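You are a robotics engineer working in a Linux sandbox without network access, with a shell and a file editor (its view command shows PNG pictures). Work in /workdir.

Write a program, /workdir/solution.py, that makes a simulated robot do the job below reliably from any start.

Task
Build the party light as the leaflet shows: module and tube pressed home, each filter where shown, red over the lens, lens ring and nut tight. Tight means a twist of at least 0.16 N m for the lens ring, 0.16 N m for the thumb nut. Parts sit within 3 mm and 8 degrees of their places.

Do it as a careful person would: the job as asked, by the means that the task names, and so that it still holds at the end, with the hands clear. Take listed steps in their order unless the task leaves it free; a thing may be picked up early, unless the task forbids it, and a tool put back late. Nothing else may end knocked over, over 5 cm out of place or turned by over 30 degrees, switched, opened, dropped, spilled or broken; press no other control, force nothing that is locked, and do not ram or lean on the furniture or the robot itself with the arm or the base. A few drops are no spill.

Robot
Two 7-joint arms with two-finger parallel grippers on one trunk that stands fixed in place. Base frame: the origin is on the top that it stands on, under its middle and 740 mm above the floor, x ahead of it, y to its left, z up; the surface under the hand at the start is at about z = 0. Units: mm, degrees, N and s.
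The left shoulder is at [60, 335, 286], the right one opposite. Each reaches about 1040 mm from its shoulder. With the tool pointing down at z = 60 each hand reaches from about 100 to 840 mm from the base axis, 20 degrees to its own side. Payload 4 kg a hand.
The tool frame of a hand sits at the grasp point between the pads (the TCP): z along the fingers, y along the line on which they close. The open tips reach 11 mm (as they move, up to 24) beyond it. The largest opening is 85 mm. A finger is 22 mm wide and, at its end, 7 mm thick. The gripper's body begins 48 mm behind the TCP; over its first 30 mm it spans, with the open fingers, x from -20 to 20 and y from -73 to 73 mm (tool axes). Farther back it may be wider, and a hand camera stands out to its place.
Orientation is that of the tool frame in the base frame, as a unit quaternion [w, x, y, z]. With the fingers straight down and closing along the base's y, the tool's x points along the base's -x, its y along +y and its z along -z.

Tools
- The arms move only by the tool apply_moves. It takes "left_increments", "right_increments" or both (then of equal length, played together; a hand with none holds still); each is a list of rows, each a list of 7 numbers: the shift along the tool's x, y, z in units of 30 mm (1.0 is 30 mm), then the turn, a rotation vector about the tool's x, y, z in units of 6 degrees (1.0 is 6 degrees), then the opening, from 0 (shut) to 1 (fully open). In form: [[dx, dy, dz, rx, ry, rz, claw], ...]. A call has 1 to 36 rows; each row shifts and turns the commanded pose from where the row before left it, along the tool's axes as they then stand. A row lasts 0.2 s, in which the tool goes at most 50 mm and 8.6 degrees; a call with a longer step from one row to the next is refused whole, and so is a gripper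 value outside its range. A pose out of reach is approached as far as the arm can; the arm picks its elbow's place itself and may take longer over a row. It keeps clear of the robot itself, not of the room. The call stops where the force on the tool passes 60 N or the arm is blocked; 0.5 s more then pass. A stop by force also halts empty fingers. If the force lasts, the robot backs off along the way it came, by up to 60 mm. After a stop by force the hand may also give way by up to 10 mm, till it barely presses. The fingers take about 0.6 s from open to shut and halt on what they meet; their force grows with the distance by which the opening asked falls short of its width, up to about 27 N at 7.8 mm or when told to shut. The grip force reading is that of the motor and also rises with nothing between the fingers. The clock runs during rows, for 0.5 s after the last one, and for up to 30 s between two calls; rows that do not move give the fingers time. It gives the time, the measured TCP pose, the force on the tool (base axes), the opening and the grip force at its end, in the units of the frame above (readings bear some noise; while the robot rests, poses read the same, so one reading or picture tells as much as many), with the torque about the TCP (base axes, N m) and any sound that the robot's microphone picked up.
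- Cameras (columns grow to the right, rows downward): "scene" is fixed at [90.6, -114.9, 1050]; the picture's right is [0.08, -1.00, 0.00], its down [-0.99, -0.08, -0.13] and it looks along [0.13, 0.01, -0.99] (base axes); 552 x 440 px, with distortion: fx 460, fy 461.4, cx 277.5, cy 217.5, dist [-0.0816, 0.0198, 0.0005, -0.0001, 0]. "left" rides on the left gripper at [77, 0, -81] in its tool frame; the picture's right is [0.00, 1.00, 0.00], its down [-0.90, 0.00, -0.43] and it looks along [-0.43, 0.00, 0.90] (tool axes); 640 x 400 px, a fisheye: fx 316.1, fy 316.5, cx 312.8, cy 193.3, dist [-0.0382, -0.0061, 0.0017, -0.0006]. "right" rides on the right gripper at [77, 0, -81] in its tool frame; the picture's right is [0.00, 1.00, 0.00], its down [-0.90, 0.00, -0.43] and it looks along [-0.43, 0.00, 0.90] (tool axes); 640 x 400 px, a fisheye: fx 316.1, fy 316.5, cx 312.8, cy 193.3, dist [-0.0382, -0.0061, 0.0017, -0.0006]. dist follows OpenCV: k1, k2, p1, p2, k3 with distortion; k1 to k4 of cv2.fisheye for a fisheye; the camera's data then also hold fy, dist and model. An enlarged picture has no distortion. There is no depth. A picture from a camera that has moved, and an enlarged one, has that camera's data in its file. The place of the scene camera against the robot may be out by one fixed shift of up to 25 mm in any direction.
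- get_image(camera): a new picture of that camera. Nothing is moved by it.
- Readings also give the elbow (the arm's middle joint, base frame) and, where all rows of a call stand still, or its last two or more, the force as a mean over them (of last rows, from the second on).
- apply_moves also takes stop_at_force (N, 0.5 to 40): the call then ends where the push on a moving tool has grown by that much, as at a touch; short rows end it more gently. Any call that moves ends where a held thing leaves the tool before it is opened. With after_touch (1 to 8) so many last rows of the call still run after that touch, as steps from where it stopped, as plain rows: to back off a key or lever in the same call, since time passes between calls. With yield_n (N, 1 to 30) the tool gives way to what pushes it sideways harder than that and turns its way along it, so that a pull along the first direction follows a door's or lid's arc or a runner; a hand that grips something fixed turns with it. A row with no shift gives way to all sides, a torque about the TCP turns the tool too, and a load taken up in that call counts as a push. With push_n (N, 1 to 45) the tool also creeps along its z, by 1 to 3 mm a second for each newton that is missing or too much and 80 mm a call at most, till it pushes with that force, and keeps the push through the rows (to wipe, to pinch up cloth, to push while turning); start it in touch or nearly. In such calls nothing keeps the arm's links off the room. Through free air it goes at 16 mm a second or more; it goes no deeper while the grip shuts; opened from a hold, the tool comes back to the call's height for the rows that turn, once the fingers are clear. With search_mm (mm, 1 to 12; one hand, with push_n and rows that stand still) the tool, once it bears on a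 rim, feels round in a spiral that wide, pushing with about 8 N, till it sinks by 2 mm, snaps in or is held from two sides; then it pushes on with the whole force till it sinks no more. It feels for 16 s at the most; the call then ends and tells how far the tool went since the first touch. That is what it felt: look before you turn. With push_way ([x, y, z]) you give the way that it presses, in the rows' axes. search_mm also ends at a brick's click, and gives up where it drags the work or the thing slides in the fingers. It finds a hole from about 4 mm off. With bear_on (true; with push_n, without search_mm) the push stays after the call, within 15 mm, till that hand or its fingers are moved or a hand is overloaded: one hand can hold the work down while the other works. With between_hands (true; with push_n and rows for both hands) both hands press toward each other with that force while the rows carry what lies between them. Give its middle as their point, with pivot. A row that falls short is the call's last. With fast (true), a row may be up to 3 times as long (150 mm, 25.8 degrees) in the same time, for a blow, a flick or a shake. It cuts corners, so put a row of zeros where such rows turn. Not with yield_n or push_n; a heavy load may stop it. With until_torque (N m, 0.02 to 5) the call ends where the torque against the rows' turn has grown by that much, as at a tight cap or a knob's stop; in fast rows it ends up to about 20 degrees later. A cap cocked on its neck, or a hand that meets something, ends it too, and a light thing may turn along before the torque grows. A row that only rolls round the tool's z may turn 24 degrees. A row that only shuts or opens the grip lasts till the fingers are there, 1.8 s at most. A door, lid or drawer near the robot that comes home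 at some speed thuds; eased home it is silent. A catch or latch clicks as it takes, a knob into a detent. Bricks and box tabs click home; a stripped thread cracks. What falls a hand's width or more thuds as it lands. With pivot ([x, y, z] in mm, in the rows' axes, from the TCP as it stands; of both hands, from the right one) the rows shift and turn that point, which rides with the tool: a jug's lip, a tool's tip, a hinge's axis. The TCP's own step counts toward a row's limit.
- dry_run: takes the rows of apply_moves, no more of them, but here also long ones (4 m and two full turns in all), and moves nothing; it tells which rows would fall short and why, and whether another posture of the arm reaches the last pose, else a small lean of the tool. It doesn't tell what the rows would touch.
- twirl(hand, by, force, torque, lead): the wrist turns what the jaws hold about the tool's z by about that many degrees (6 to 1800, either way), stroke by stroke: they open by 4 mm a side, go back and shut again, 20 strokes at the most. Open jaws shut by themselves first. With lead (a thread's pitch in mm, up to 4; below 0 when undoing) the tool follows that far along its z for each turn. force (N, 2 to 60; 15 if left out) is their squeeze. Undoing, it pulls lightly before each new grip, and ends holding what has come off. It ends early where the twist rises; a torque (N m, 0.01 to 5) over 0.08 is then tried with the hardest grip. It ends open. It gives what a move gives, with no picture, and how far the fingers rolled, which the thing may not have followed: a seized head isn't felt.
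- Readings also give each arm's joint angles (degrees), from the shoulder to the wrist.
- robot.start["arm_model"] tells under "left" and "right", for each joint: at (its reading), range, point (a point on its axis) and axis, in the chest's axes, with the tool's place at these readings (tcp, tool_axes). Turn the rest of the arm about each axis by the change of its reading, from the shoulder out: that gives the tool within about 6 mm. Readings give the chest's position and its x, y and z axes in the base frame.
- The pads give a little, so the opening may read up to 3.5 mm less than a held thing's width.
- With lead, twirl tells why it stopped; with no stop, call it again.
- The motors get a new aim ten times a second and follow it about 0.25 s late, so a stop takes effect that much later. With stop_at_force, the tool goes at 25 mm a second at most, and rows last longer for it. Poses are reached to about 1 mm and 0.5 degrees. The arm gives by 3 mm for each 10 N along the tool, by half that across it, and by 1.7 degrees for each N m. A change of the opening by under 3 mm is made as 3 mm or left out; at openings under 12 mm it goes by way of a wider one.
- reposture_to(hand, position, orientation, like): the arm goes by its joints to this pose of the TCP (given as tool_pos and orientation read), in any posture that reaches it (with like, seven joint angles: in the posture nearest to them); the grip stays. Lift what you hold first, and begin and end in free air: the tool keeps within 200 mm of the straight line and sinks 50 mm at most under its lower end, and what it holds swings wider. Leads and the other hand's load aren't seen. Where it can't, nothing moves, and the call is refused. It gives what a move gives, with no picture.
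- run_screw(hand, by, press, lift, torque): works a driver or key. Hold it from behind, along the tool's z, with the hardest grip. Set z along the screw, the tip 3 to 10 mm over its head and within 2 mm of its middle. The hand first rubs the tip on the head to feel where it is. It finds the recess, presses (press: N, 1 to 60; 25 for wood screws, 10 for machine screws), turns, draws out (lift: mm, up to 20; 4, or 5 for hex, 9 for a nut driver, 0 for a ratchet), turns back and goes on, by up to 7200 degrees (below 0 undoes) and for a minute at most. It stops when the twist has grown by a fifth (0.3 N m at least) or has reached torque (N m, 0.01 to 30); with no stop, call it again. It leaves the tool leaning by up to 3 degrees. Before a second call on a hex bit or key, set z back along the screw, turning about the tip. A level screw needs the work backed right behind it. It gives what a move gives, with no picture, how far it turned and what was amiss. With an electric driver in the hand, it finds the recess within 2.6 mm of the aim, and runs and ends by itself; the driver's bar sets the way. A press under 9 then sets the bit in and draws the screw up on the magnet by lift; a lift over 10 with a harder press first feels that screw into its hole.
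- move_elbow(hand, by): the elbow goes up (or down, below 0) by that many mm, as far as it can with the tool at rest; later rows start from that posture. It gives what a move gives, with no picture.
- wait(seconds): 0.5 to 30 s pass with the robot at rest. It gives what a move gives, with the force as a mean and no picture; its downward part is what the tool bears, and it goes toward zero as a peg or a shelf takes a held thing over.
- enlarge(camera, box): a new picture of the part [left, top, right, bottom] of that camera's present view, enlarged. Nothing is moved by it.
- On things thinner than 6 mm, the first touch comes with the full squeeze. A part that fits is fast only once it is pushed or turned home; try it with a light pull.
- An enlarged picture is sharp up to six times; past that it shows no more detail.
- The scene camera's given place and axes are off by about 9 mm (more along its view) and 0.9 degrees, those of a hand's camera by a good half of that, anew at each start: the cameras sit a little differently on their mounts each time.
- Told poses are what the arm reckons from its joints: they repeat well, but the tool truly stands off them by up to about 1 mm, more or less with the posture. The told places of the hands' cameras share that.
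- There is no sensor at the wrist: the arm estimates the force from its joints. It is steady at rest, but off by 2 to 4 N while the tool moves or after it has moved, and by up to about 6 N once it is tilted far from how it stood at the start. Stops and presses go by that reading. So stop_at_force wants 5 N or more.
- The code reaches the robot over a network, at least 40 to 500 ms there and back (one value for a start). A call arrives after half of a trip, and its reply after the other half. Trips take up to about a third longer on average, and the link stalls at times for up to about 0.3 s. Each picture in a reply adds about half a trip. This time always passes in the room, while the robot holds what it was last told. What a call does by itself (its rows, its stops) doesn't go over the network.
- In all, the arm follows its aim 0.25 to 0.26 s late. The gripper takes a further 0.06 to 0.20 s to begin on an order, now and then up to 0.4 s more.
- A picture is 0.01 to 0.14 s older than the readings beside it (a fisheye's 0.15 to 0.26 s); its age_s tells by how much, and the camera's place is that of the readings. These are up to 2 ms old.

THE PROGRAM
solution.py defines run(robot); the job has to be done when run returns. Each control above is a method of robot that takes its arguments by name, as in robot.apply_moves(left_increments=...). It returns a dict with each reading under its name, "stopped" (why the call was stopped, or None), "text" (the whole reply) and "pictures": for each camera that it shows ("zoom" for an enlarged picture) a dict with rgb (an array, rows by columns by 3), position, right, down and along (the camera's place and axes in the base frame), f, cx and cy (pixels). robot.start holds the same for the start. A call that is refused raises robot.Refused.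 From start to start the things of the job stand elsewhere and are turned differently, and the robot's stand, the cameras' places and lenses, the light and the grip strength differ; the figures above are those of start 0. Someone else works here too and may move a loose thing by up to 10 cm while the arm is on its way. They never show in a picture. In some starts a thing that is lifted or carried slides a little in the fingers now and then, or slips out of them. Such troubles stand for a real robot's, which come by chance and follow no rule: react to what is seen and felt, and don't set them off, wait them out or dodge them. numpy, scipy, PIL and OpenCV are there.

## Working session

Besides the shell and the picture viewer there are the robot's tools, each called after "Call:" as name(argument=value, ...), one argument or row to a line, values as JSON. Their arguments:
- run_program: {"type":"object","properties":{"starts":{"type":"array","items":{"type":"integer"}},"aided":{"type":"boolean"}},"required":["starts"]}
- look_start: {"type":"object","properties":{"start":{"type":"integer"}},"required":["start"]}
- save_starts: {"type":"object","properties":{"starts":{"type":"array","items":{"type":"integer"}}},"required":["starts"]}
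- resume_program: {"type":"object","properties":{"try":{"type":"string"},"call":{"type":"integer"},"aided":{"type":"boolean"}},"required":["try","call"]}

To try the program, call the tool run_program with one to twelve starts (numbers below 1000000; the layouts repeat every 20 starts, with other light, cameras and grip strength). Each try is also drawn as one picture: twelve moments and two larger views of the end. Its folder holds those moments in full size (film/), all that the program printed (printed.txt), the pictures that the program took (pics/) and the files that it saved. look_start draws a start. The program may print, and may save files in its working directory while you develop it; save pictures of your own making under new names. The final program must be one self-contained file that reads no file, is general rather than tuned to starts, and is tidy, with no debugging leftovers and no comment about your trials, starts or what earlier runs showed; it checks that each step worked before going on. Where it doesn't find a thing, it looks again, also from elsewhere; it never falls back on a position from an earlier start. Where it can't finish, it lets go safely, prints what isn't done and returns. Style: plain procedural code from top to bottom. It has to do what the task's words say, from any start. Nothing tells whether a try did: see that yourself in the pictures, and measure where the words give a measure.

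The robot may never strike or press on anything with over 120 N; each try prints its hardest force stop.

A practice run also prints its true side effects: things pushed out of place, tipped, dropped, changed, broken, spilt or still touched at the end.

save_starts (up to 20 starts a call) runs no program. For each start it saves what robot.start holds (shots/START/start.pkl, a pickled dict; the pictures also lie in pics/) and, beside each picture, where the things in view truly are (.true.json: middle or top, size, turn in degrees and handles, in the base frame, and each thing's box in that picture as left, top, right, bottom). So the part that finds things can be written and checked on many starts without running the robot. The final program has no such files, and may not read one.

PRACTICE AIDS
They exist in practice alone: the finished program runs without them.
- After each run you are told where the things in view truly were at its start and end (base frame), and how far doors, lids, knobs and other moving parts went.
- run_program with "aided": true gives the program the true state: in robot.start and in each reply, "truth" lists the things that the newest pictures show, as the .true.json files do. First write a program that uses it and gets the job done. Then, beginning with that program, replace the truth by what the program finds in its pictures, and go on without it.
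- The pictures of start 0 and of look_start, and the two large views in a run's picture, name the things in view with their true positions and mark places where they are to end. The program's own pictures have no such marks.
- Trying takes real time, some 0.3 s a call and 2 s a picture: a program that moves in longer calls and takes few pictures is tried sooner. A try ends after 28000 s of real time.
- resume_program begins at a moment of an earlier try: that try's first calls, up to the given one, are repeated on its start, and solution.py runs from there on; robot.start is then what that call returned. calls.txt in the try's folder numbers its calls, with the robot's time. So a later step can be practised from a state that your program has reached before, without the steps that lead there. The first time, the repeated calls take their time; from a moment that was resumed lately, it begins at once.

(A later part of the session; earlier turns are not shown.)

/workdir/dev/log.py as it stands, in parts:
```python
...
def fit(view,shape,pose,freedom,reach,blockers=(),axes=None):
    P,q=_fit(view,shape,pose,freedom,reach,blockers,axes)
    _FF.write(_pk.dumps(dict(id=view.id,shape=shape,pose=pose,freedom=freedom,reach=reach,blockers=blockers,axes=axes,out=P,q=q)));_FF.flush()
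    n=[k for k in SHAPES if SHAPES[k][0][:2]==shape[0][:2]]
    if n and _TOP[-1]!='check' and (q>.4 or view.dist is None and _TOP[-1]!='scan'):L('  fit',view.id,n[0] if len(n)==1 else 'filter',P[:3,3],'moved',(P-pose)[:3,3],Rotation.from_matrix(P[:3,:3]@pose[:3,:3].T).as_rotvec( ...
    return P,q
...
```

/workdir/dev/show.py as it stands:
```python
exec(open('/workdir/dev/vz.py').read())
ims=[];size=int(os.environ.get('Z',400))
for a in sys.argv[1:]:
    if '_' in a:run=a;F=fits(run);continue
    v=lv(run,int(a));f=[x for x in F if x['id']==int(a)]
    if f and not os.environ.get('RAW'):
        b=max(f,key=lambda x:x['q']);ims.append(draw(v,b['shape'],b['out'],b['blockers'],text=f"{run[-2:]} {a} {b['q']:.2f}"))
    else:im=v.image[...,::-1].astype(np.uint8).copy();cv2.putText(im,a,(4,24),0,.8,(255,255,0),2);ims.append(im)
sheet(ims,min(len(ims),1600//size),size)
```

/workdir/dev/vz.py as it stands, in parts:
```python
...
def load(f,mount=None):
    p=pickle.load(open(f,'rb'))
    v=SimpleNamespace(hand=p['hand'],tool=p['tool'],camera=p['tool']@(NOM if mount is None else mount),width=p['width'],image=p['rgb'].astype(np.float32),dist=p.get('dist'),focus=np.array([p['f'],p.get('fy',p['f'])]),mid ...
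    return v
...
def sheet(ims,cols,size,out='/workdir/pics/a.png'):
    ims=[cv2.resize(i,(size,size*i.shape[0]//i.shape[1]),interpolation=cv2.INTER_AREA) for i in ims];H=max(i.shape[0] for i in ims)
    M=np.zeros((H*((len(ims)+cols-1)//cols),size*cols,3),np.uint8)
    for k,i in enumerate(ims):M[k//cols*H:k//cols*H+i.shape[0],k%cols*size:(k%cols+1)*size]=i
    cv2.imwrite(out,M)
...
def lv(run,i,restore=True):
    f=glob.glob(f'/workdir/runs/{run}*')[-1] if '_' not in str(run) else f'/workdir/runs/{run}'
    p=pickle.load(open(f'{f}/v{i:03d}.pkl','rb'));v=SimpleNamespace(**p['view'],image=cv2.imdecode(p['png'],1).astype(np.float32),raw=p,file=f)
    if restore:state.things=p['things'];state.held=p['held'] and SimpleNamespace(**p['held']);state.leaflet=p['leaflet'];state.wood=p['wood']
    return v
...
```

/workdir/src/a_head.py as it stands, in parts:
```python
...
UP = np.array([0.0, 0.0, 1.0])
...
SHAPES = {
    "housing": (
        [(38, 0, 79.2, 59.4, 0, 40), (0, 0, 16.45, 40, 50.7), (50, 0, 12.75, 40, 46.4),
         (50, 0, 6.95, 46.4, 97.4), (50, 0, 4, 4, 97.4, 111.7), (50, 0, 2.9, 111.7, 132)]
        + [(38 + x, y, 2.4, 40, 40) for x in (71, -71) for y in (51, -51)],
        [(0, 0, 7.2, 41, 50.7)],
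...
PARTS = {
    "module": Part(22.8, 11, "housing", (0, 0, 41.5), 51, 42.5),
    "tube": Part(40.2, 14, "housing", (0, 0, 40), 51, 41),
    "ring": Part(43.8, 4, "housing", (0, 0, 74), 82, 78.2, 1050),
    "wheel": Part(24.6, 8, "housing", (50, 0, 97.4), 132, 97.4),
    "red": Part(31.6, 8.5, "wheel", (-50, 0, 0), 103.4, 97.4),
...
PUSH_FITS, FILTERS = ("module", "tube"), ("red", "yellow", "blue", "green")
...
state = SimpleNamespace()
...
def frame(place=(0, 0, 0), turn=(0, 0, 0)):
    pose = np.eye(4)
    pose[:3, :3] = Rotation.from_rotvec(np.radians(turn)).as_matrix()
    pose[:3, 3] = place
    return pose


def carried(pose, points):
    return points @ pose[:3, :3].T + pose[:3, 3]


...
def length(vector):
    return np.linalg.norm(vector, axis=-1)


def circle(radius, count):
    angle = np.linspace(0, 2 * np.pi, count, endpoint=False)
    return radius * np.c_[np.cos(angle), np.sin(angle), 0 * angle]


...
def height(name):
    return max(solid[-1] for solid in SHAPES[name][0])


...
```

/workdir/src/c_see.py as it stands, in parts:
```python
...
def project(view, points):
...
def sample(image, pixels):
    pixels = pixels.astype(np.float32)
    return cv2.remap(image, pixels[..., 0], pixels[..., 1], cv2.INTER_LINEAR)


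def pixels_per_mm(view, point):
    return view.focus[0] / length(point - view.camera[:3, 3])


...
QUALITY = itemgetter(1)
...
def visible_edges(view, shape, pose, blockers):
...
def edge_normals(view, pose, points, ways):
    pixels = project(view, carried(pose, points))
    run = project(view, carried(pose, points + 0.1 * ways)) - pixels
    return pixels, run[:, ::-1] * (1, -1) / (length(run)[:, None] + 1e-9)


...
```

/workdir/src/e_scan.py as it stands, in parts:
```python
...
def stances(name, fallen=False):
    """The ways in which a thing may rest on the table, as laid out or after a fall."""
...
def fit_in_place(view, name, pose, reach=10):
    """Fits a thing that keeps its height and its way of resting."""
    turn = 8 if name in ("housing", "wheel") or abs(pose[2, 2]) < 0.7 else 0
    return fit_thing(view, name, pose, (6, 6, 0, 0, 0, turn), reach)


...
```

```bash
cd /workdir; for s in 1 3 6 13 14 17; do echo "== $s"; grep -E "DROP|GONE|FAILED|REGRASP|left the tool" runs/037_start$s/log.txt | cut -c1-150; done
```

```text
== 1
 146.0 FAILED module the left arm stopped: stopped (left hand): the arm was blocked (forearm on something outside); the commanded pose is now the meas
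 206.4 DROP ring views 27 28 [535.0, 422.0, 8.0] 0 [(1, 0.97), (0, 0.43), (-1, 0.42), (0, 0.38)]
 267.5 DROP red views 31 32 [573.0, 689.0, 9.0] 0 [(1, 0.96), (0, 0.42), (0, 0.41), (0, 0.41)]
 305.1 DROP nut views 35 36 [316.0, 447.0, 8.0] 0 [(-1, 0.96), (1, 0.96), (0, 0.43), (0, 0.39)]
 348.6 DROP tube views 39 40 [539.0, 909.0, 21.0] 0 [(1, 0.71), (-1, 0.5), (0, 0.49), (0, 0.45)]
 366.9 FAILED module the module has moved
 405.6 DROP ring views 44 45 [512.0, 703.0, 8.0] 180 [(1, 0.75), (-1, 0.69), (0, 0.41), (0, 0.41)]
 442.9 DROP red views 48 49 [438.0, 691.0, 9.0] 0 [(1, 0.91), (-1, 0.48), (0, 0.42), (0, 0.4)]
 488.3 DROP nut views 52 53 [546.0, 446.0, 8.0] 180 [(-1, 0.81), (1, 0.77), (0, 0.45), (0, 0.44)]
 534.3 DROP tube views 56 57 [641.0, 450.0, 21.0] 90 [(0, 0.59), (0, 0.53), (0, 0.47), (0, 0.47)]
 584.8 DROP module views 60 61 [345.0, 789.0, 14.0] 180 [(-1, 0.97), (1, 0.68), (0, 0.4), (0, 0.39)]
 610.7 FAILED ring the ring is not where it was
 650.0 DROP red views 65 66 [328.0, 642.0, 9.0] 180 [(-1, 0.9), (1, 0.7), (0, 0.56), (0, 0.51)]
 687.3 REGRASP nut
 757.1 DROP nut views 71 72 [374.0, 414.0, 8.0] 180 [(-1, 0.8), (1, 0.79), (0, 0.47), (0, 0.47)]
 757.1 FAILED tube cannot reach the tube
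== 3
 157.3 DROP module views 45 46 [150.0, 661.0, 12.0] 90 [(0, 0.84), (0, 0.73), (1, 0.51), (0, 0.47)]
 199.0 DROP ring views 49 50 [485.0, 595.0, 8.0] 180 [(1, 0.59), (-1, 0.41), (0, 0.38), (0, 0.34)]
 253.7 DROP nut views 53 54 [493.0, -197.0, 11.0] 168 [(-1, 0.65), (1, 0.63), (0, 0.5), (0, 0.49)]
 295.8 DROP tube views 57 58 [126.0, -1127.0, 21.0] 90 [(0, 0.57), (0, 0.43), (0, 0.35), (0, 0.34)]
 332.2    ! ['heard: thud', 'stopped (left hand): the held thing left the tool; the commanded pose is now the measured one']
 332.2 travel TROUBLE the left arm stopped: stopped (left hand): the held thing left the tool; the commanded pose is now the measured one
 332.2 FAILED red the left arm stopped: stopped (left hand): the held thing left the tool; the commanded pose is now the measured one
 364.4 DROP module views 63 64 [371.0, 823.0, 14.0] 180 [(-1, 0.93), (1, 0.73), (0, 0.27), (0, 0.26)]
 382.4 REGRASP ring
 444.3 DROP ring views 69 70 [153.0, 829.0, 8.0] 180 [(1, 0.51), (-1, 0.43), (0, 0.37), (0, 0.34)]
 479.5 REGRASP nut
 483.9    ! ['stopped (left hand): the held thing left the tool; the commanded pose is now the measured one']
 483.9 travel TROUBLE the left arm stopped: stopped (left hand): the held thing left the tool; the commanded pose is now the measured one
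 483.9 FAILED nut the left arm stopped: stopped (left hand): the held thing left the tool; the commanded pose is now the measured one
 488.4 FAILED tube cannot reach the tube
 514.4 REGRASP module
 587.8 DROP module views 76 77 [101.0, -697.0, 14.0] 180 [(-1, 0.92), (1, 0.73), (0, 0.33), (0, 0.32)]
 611.4 FAILED ring the ring is not where it was
 613.8 FAILED tube cannot reach the tube
== 6
  99.3    ! ['stopped (right hand): the held thing left the tool; the commanded pose is now the measured one']
  99.3 travel TROUBLE the right arm stopped: stopped (right hand): the held thing left the tool; the commanded pose is now the measured one
  99.3 FAILED ring the right arm stopped: stopped (right hand): the held thing left the tool; the commanded pose is now the measured one
 114.9 FAILED tube the tube was missed
 138.0    ! ['heard: thud', 'stopped (right hand): the held thing left the tool; the commanded pose is now the measured one']
 138.0 travel TROUBLE the right arm stopped: stopped (right hand): the held thing left the tool; the commanded pose is now the measured one
 138.0 FAILED nut the right arm stopped: stopped (right hand): the held thing left the tool; the commanded pose is now the measured one
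 196.5 DROP module views 28 29 [269.0, 691.0, 12.0] 90 [(0, 0.92), (0, 0.76), (1, 0.53), (0, 0.44)]
 233.7 DROP red views 32 33 [217.0, 479.0, 9.0] 180 [(-1, 0.85), (1, 0.58), (0, 0.41), (0, 0.4)]
 261.2    ! ['heard: thud', 'stopped (left hand): the held thing left the tool; the commanded pose is now the measured one']
 261.2 travel TROUBLE the left arm stopped: stopped (left hand): the held thing left the tool; the commanded pose is now the measured one
 261.2 FAILED module the left arm stopped: stopped (left hand): the held thing left the tool; the commanded pose is now the measured one
 303.3 REGRASP red
 359.6 DROP red views 40 41 [678.0, -513.0, 9.0] 180 [(-1, 0.82), (1, 0.64), (0, 0.46), (0, 0.45)]
 359.6 FAILED red cannot reach the red
== 13
 160.2 DROP module views 28 29 [379.0, 513.0, 14.0] 180 [(-1, 0.94), (1, 0.51), (0, 0.46), (0, 0.42)]
 224.3 DROP ring views 32 33 [436.0, -390.0, 8.0] 0 [(1, 0.89), (0, 0.33), (0, 0.33), (0, 0.32)]
 289.8 DROP blue views 36 37 [453.0, 267.0, 9.0] 180 [(-1, 0.84), (1, 0.64), (0, 0.49), (0, 0.45)]
 343.2 DROP tube views 40 41 [70.0, -25.0, 20.0] 90 [(0, 0.51), (0, 0.5), (0, 0.44), (0, 0.38)]
 385.6 DROP nut views 44 45 [524.0, -387.0, 8.0] 0 [(-1, 0.97), (1, 0.96), (0, 0.39), (0, 0.39)]
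 423.7 REGRASP module
 490.2 DROP module views 50 51 [394.0, 546.0, 14.0] 180 [(-1, 1.0), (1, 0.8), (0, 0.35), (0, 0.3)]
 531.2 DROP ring views 54 55 [544.0, -478.0, 8.0] 180 [(1, 0.67), (-1, 0.52), (0, 0.48), (0, 0.43)]
 572.1 REGRASP blue
 650.7 DROP blue views 60 61 [348.0, 412.0, 9.0] 0 [(1, 0.87), (-1, 0.44), (0, 0.33), (0, 0.31)]
 650.7 FAILED tube cannot reach the tube
 714.9 DROP nut views 64 65 [424.0, 421.0, 8.0] 180 [(-1, 0.66), (1, 0.66), (0, 0.43), (0, 0.4)]
 741.3 REGRASP module
 825.4 DROP module views 70 71 [422.0, 256.0, 12.0] 90 [(0, 0.93), (0, 0.74), (0, 0.69), (-1, 0.52)]
 847.4 FAILED ring the ring is not where it was
 874.6 FAILED blue the left arm stopped: stopped (left hand): the arm was blocked (forearm on something outside); the commanded pose is now the measur
 900.6 FAILED tube cannot reach the tube
 957.1 REGRASP nut
1036.6 DROP nut views 80 81 [436.0, 536.0, 8.0] 180 [(-1, 0.84), (1, 0.83), (0, 0.46), (0, 0.45)]
== 14
 154.9 DROP ring views 30 31 [362.0, 443.0, 8.0] 0 [(1, 0.98), (0, 0.47), (0, 0.46), (-1, 0.46)]
 182.8 REGRASP module
 254.8 DROP module views 36 37 [464.0, -476.0, 14.0] 0 [(1, 0.82), (-1, 0.61), (0, 0.3), (0, 0.3)]
 306.3 DROP nut views 40 41 [571.0, 377.0, 8.0] 180 [(-1, 0.8), (1, 0.79), (0, 0.64), (0, 0.6)]
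 352.4 DROP tube views 44 45 [478.0, 645.0, 21.0] 180 [(-1, 0.74), (1, 0.44), (0, 0.42), (0, 0.42)]
 406.6 DROP yellow views 48 49 [76.0, -566.0, 9.0] 0 [(0, 0.2), (0, 0.2), (0, 0.19), (0, 0.16)]
 445.4 DROP ring views 52 53 [366.0, 117.0, 8.0] 180 [(1, 0.65), (-1, 0.56), (0, 0.48), (0, 0.48)]
 492.1 DROP module views 56 57 [525.0, -315.0, 12.0] 90 [(0, 0.75), (0, 0.57), (0, 0.56), (0, 0.36)]
 521.1 REGRASP nut
 596.6 DROP nut views 62 63 [285.0, 667.0, 8.0] 180 [(-1, 0.72), (1, 0.7), (0, 0.56), (0, 0.55)]
 625.3 REGRASP tube
 712.9 DROP tube views 68 69 [449.0, -519.0, 28.0] 29 [(1, 0.47), (-1, 0.46), (0, 0.4), (0, 0.38)]
 787.4 DROP yellow views 72 73 [514.0, 476.0, 9.0] 180 [(-1, 0.74), (1, 0.66), (0, 0.54), (0, 0.48)]
 815.4 FAILED ring the ring is not where it was
 836.1 REGRASP module
 907.6 DROP module views 79 80 [536.0, 125.0, 15.0] 91 [(0, 0.67), (1, 0.6), (0, 0.59), (0, 0.46)]
 937.5 REGRASP nut
 995.1 DROP nut views 85 86 [365.0, 369.0, 15.0] 90 [(1, 0.6), (-1, 0.59), (0, 0.54), (0, 0.52)]
== 17
 145.8 DROP red views 25 26 [505.0, 813.0, 9.0] 0 [(1, 0.95), (-1, 0.39), (0, 0.33), (0, 0.28)]
 188.7 DROP tube views 29 30 [105.0, -228.0, 21.0] 180 [(-1, 0.67), (1, 0.46), (0, 0.39), (0, 0.39)]
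 216.9 REGRASP module
 272.1 FAILED module the right arm stopped: out of reach
 275.7 FAILED nut the right arm stopped: out of reach
 276.8 FAILED ring the right arm stopped: out of reach
 277.7 FAILED red the right arm stopped: out of reach
 278.6 FAILED tube the right arm stopped: out of reach
 279.9 FAILED nut the right arm stopped: out of reach
 328.0 DROP ring views 37 38 [345.0, 525.0, 8.0] 0 [(1, 0.97), (0, 0.33), (0, 0.32), (0, 0.28)]
 359.9 DROP red views 41 42 [678.0, 845.0, 9.0] 180 [(-1, 0.8), (1, 0.56), (0, 0.39), (0, 0.38)]
 388.4 REGRASP tube
 453.9 DROP tube views 47 48 [371.0, 700.0, 21.0] 90 [(0, 0.47), (0, 0.34), (0, 0.31), (1, 0.3)]
 495.7 DROP nut views 51 52 [407.0, 937.0, 14.0] 110 [(0, 0.59), (0, 0.55), (0, 0.5), (0, 0.5)]
 542.1 DROP ring views 55 56 [223.0, 512.0, 8.0] 180 [(1, 0.68), (-1, 0.49), (0, 0.4), (0, 0.39)]
```

```bash
cd /workdir; RAW=1 Z=266 python3 dev/show.py 037_start1 36 53 72 037_start13 45 65 81 037_start1 45 037_start3 50 70 037_start13 55 037_start17 56 38 037_start1 57 037_start3 58 037_start13 41 037_start17 48 037_start14 45 037_start17 30; python3 - <<'EOF'
import pickle,glob
for r,names in (('037_start3',['red filter','thumb nut']),('037_start6',['lens ring','thumb nut','led module'])):
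  for n in names:
    last=None
    for f in sorted(glob.glob(f'/workdir/runs/{r}/v*.pkl')):
        p=pickle.load(open(f,'rb'));t=[(t['centre'],t['tilt']) for t in p['truth'] or [] if t['name']==n]
        if t and t!=last:print(r,n,f[-7:-4],t);last=t
EOF
```

```text
037_start3 red filter 001 [([154.0, -241.0, 9.0], 0)]
037_start3 red filter 060 [([153.0, -241.0, 166.0], 0)]
037_start3 red filter 061 [([476.0, 467.0, 9.0], 180)]
037_start3 thumb nut 001 [([216.0, 201.0, 8.0], 0)]
037_start3 thumb nut 052 [([215.0, 201.0, 170.0], 0)]
037_start3 thumb nut 053 [([493.0, -197.0, 11.0], 168)]
037_start3 thumb nut 072 [([348.0, -21.0, 8.0], 180)]
037_start6 lens ring 001 [([423.0, 91.0, 8.0], 0)]
037_start6 lens ring 022 [([423.0, 91.0, 172.0], 0)]
037_start6 lens ring 023 [([326.0, 575.0, 8.0], 180)]
037_start6 thumb nut 001 [([333.0, -29.0, 8.0], 0)]
037_start6 thumb nut 025 [([332.0, -29.0, 171.0], 0)]
037_start6 thumb nut 026 [([433.0, -120.0, 8.0], 180)]
037_start6 led module 001 [([324.0, 173.0, 12.0], 90)]
037_start6 led module 027 [([324.0, 173.0, 173.0], 90)]
037_start6 led module 028 [([269.0, 691.0, 12.0], 90)]
037_start6 led module 035 [([269.0, 690.0, 175.0], 87)]
037_start6 led module 036 [([322.0, 627.0, 12.0], 90)]
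```

View /workdir/pics/a.png

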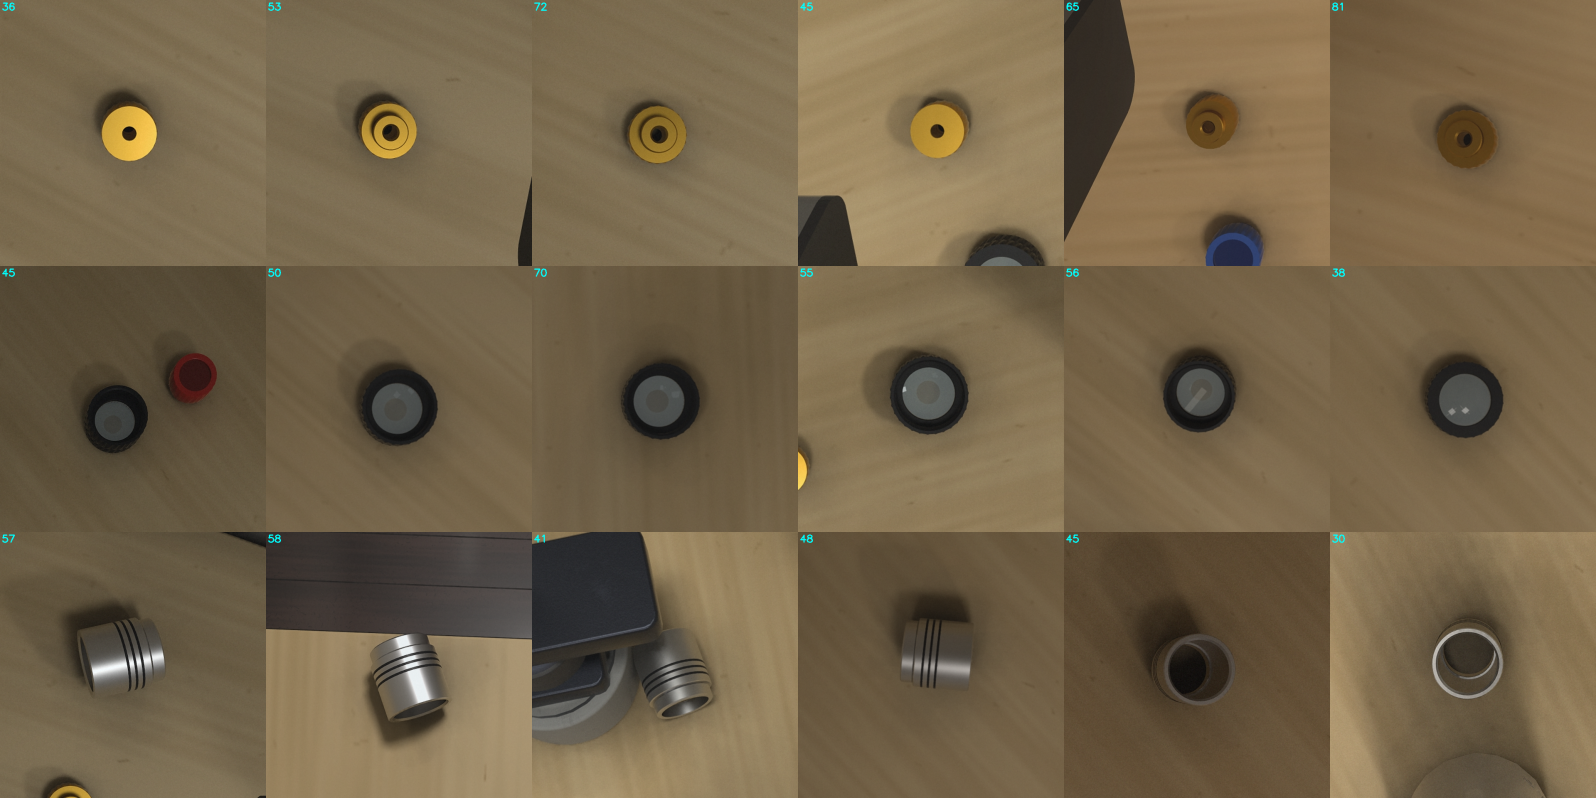

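```bash
cd /workdir; cat > dev/drops.py <<'EOF'
exec(open('/workdir/dev/vz.py').read())
import re
def drops():
    D=[]
    for f in sorted(glob.glob('/workdir/runs/037_start*/log.txt')):
        for l in open(f):
            m=re.search(r'DROP (\w+) views (\d+) (\d+) (\[.*?\]) (\d+)',l)
            if m:D.append((f.split('/')[-2],m[1],int(m[2]),int(m[3]),np.array(eval(m[4])),int(m[5])))
    return D
state.mounted=[];state.play=frame()
def truefit(v,n,c,tilt):
    S=stances(n,True);S=S[:1] if tilt<45 else S[1:2] if tilt>135 else S[2:]
    return max((fit_in_place(v,n,frame((*c[:2],0))@s) for s in S),key=QUALITY)
EOF
sed -n '30,60p' dev/vz.py; cat > dev/d1.py <<'EOF'
exec(open('/workdir/dev/drops.py').read())
ims=[]
for r,n,w,i,c,t in drops():
    if (r[-2:].strip('t'),i) in [('1',53),('13',65),('14',86),('17',52),('1',45),('17',56),('13',55),('1',57),('17',48),('17',30),('14',45),('1',66)]:
        v=lv(r,i);state.things={};state.held=None;p,q=truefit(v,n,c,t)
        px=project(v,carried(p,np.array([0,0,height(n)/2])));h=int(pixels_per_mm(v,p[:3,3])*PARTS[n].width*.8);K=400/(2*h)
        im=cv2.warpAffine(255*(v.image[...,::-1]/255)**.6,np.array([[K,0,200-K*px[0]],[0,K,200-K*px[1]]]),(400,400),flags=cv2.INTER_CUBIC).clip(0,255).astype(np.uint8)
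        P,W=visible_edges(v,SHAPES[n],p,[])
        for a in (project(v,carried(p,P))-px)*K+200:cv2.circle(im,tuple(a.astype(int).tolist()),1,(255,0,255),-1)
        cv2.putText(im,f'{n} {t} {q:.2f}',(4,20),0,.6,(255,255,0),2);ims.append(im)
sheet(ims,4,400)
EOF
python3 dev/d1.py
```

```text
    f=glob.glob(f'/workdir/runs/{run}*')[-1] if '_' not in str(run) else f'/workdir/runs/{run}'
    p=pickle.load(open(f'{f}/v{i:03d}.pkl','rb'));v=SimpleNamespace(**p['view'],image=cv2.imdecode(p['png'],1).astype(np.float32),raw=p,file=f)
    if restore:state.things=p['things'];state.held=p['held'] and SimpleNamespace(**p['held']);state.leaflet=p['leaflet'];state.wood=p['wood']
    return v
def fits(run):
    f=open(f'/workdir/runs/{run}/fits.pkl','rb');o=[]
    while True:
        try:x=pickle.load(f)
        except EOFError:return o
        o+=x if isinstance(x,list) else [x]
```

View /workdir/pics/a.png

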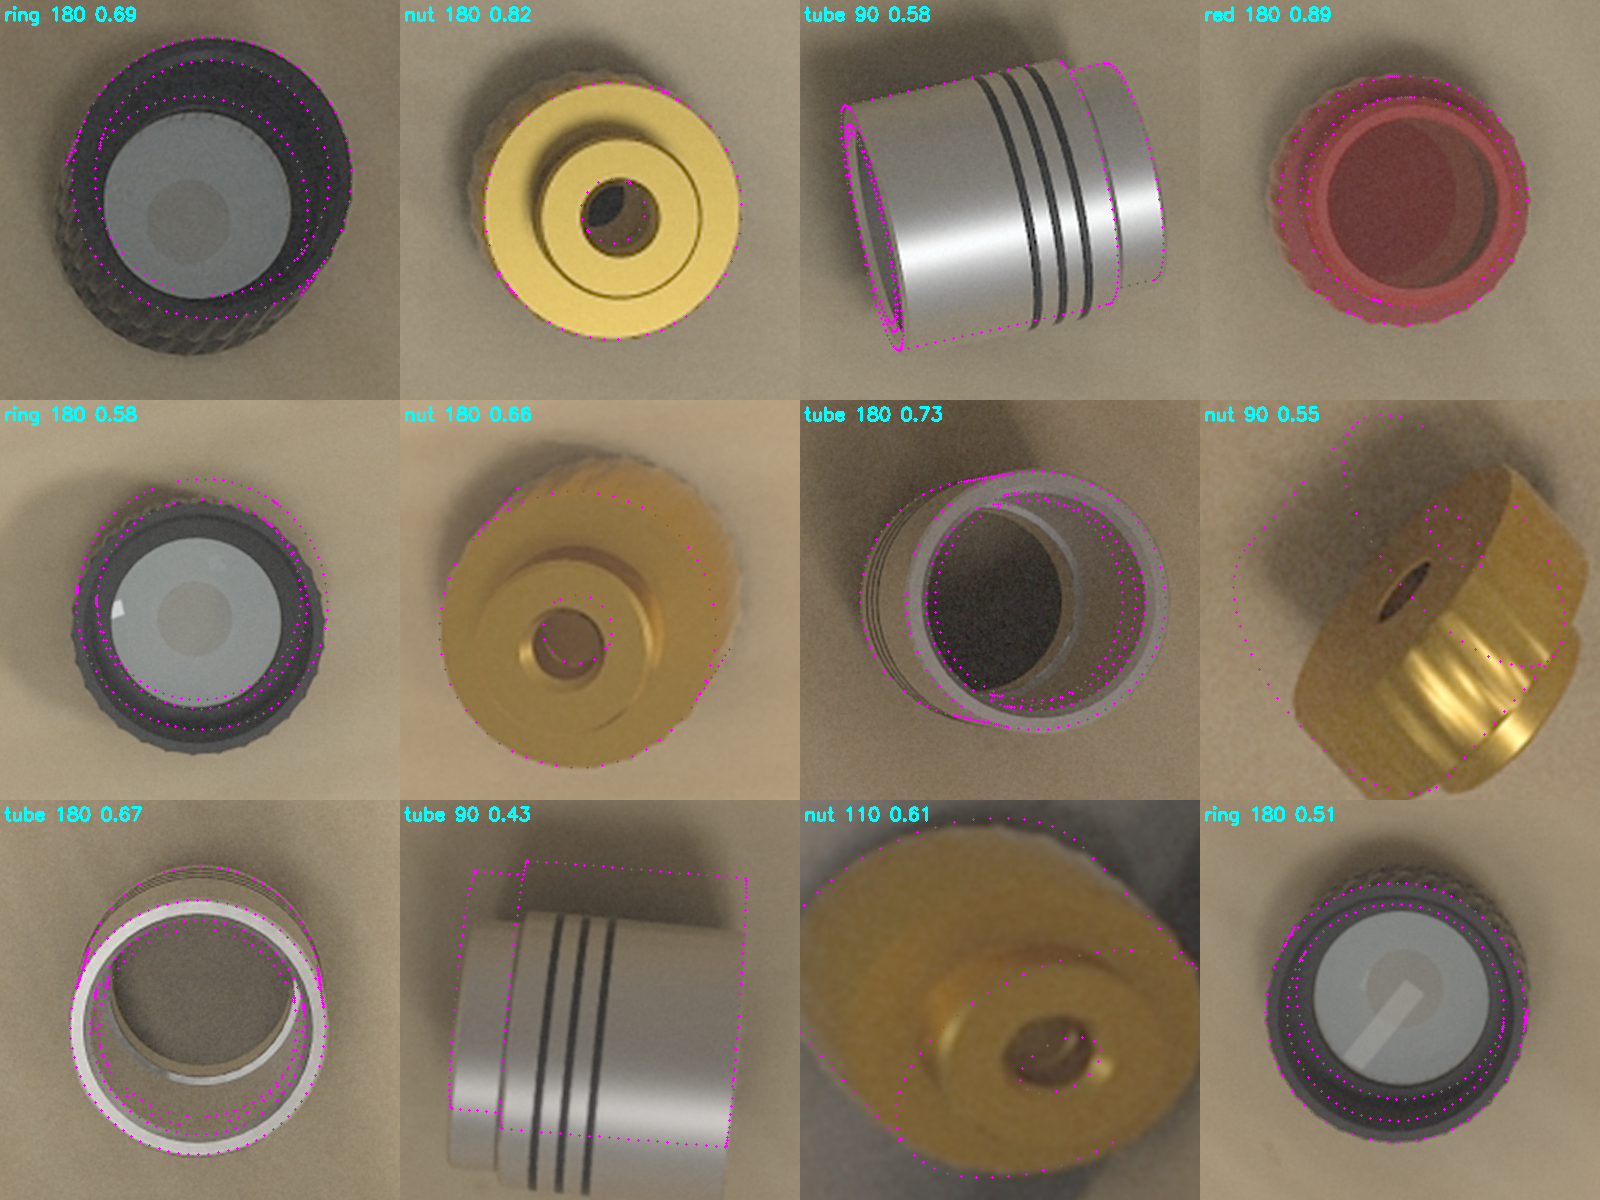

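```bash
cd /workdir; cat > dev/d2.py <<'EOF'
exec(open('/workdir/dev/drops.py').read())
kind=sys.argv[1]
M={'nut':(lambda p:([(0,0,p[0],0,p[1]),(0,0,p[2],p[1],16)],[(0,0,3.5,0,16),(0,0,p[3],0,0)]),[8.7,4,14.05,4.3]),
'ring':(lambda p:([(0,0,21.75,0,16)],[(0,0,15,p[2],16),(0,0,p[0],0,p[1])]),[19,13,13]),
'tube':(lambda p:([(0,0,20,0,34.1),(0,0,17.7,34.1,42)]+[(0,0,20,p[2]+k*p[3],p[2]+k*p[3]+p[4]) for k in range(3)],[(0,0,15.5,p[1],42),(0,0,p[0],0,p[1])]),[17.3,31,21,4,1.]),
'red':(lambda p:([(0,0,13,0,6),(0,0,15.6,6,17)],[(0,0,11.7,14.8,17),(0,0,p[0],0,p[1])]),[10.7,6])}
mk,P=M[kind];P=np.array(P,float);S=[]
SHAPES[kind]=mk(P)
for r,n,w,i,c,t in drops():
    if (n==kind or kind=='red' and n in FILTERS) and (t in(180,90) or kind=='tube' and t==0) and c[2]<23:
        v=lv(r,i);state.things={};state.held=None;p,q=truefit(v,kind,c,t);print(r,i,t,round(q,2));S.append((v,p))
def score(P):
    SHAPES[kind]=mk(P);return np.array([fit(v,SHAPES[kind],p,(6,6,0,0,0,8*(abs(p[2,2])<.5)),0)[1] for v,p in S])
best=score(P).mean()
for step in (2,1,.5,.25):
    for k in range(len(P)):
        for sg in (1,-1):
            while True:
                Q=P.copy();Q[k]+=sg*step;s=score(Q).mean()
                if s>best+.002 and Q[k]>0:P,best=Q,s
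                else:break
print(kind,P,best,score(P))
EOF
(python3 dev/d2.py nut; python3 dev/d2.py tube) > /tmp/a.txt 2>&1 & (python3 dev/d2.py ring; python3 dev/d2.py red) > /tmp/b.txt 2>&1; wait; grep -v "^037" /tmp/a.txt /tmp/b.txt
```

```text
/tmp/a.txt:nut [ 8.7   5.   14.05  4.3 ] 0.8536498197723769 [0.88 0.91 0.71 0.84 0.9  0.89 0.85]
/tmp/a.txt:tube [13.55 33.   20.    4.    4.  ] 0.7260894320612369 [0.71 0.67 0.67 0.78 0.73 0.77 0.75]
/tmp/b.txt:ring [20.  8. 13.] 0.7701122675414398 [0.73 0.88 0.68 0.8  0.72 0.81]
/tmp/b.txt:red [10.7   5.75] 0.8249312516553039 [0.87 0.76 0.85 0.77 0.86 0.84]
```

```bash
cd /workdir; cat > dev/d3.py <<'EOF'
exec(open('/workdir/dev/drops.py').read())
# edge strength of circles (r,z) about the fitted axis
def prof(kind,want,cands):
    out=[]
    for r,n,w,i,c,t in drops():
        if n==kind and t==want and c[2]<23:
            v=lv(r,i);state.things={};state.held=None;p,q=truefit(v,kind,c,t)
            if q<.55:continue
            im=cv2.GaussianBlur(v.image.mean(-1),(0,0),.7);row=[]
            for R,z in cands:
                P=circle(R,90)+z*UP;Wd=np.cross(UP,P)/R
                if want==90:k=(circle(1,90)@p[:3,:3].T)@((v.camera[:3,3]-p[:3,3])/length(v.camera[:3,3]-p[:3,3]))>.5;P,Wd=P[k],Wd[k]
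                px,nm=edge_normals(v,p,P,Wd);a,b=sample(im,(px+nm)[None])[0],sample(im,(px-nm)[None])[0]
                row.append(np.mean(abs(a-b)/(a+b+20))*100)
            out.append(row)
    return np.array(out)
np.set_printoptions(precision=0,linewidth=250)
z=np.arange(19,37,.25);o=prof('tube',90,[(20,a) for a in z])
for row in o:print([float(z[k]) for k in range(1,len(z)-1) if row[k]>row[k-1] and row[k]>=row[k+1] and row[k]>2.5])
for kind,zs,rs in (('tube',[0,26,28,30,32,34,36,42],np.arange(14.5,18.6,.25)),('ring',[0,8,10,11,12,13,14,15],np.arange(14,21,.25))):
    print(kind,*['%.2f'%r for r in rs[::4]])
    o=prof(kind,180,[(R,a) for a in zs for R in rs]).mean(0).reshape(len(zs),-1)
    for a,row in zip(zs,o):print(a,row)
EOF
python3 dev/d3.py
```

```text
[20.5, 21.75, 24.5, 25.75, 28.5, 29.75, 34.25, 34.75]
[20.0, 21.0, 24.0, 25.0, 28.0, 29.25, 34.0]
tube 14.50 15.50 16.50 17.50 18.50
0 [ 2.  2.  2.  2.  2.  2.  2.  2.  6. 11.  9.  4.  4. 14. 19. 13.  4.]
26 [7. 7. 7. 8. 8. 6. 6. 5. 4. 4. 3. 3. 3. 3. 3. 3. 3.]
28 [8. 8. 7. 8. 8. 7. 7. 6. 5. 4. 3. 3. 3. 3. 3. 4. 4.]
30 [ 6.  8. 10. 10.  8.  6.  6.  7.  6.  4.  3.  3.  3.  3.  4.  3.  4.]
32 [ 6.  6.  7. 10. 11.  8.  4.  4.  6.  7.  5.  4.  3.  3.  3.  4.  4.]
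34 [ 7.  6.  6.  6.  8. 10.  8.  5.  4.  5.  7.  7.  5.  3.  4.  4.  4.]
36 [9. 8. 6. 5. 5. 6. 8. 8. 7. 5. 5. 6. 7. 6. 5. 4. 3.]
42 [ 3.  3.  3.  6.  9. 10.  8.  6.  5.  6.  6.  6.  7.  7.  6.  6.  6.]
ring 14.00 15.00 16.00 17.00 18.00 19.00 20.00
0 [3. 3. 3. 3. 3. 3. 3. 3. 4. 4. 4. 3. 4. 4. 4. 5. 5. 5. 5. 5. 5. 6. 6. 6. 5. 3. 2. 2.]
8 [ 8.  6.  7.  8. 10. 11. 10.  7.  4.  3.  3.  3.  4.  4.  4.  4.  4.  4.  5.  5.  4.  3.  3.  3.  3.  3.  3.  3.]
10 [ 4.  6. 12. 17. 16. 10.  6.  4.  5.  5.  4.  3.  3.  3.  3.  3.  4.  4.  4.  4.  5.  4.  4.  3.  3.  3.  3.  3.]
11 [ 6.  8.  9. 10. 12. 13. 10.  6.  5.  4.  4.  4.  4.  3.  3.  3.  3.  4.  4.  4.  5.  5.  4.  4.  3.  3.  4.  3.]
12 [7. 7. 7. 7. 7. 8. 9. 9. 7. 5. 4. 4. 4. 4. 4. 4. 3. 3. 4. 4. 4. 5. 5. 4. 4. 4. 4. 4.]
13 [6. 6. 5. 6. 6. 6. 6. 7. 7. 7. 6. 5. 5. 4. 4. 4. 4. 4. 4. 4. 4. 5. 5. 4. 4. 4. 4. 3.]
14 [5. 5. 4. 4. 5. 5. 5. 5. 5. 6. 6. 6. 6. 5. 5. 4. 4. 4. 4. 4. 4. 5. 5. 5. 4. 3. 4. 3.]
15 [4. 4. 4. 4. 4. 4. 5. 5. 5. 5. 5. 5. 6. 6. 5. 5. 5. 5. 5. 4. 4. 5. 5. 5. 4. 3. 3. 4.]
```

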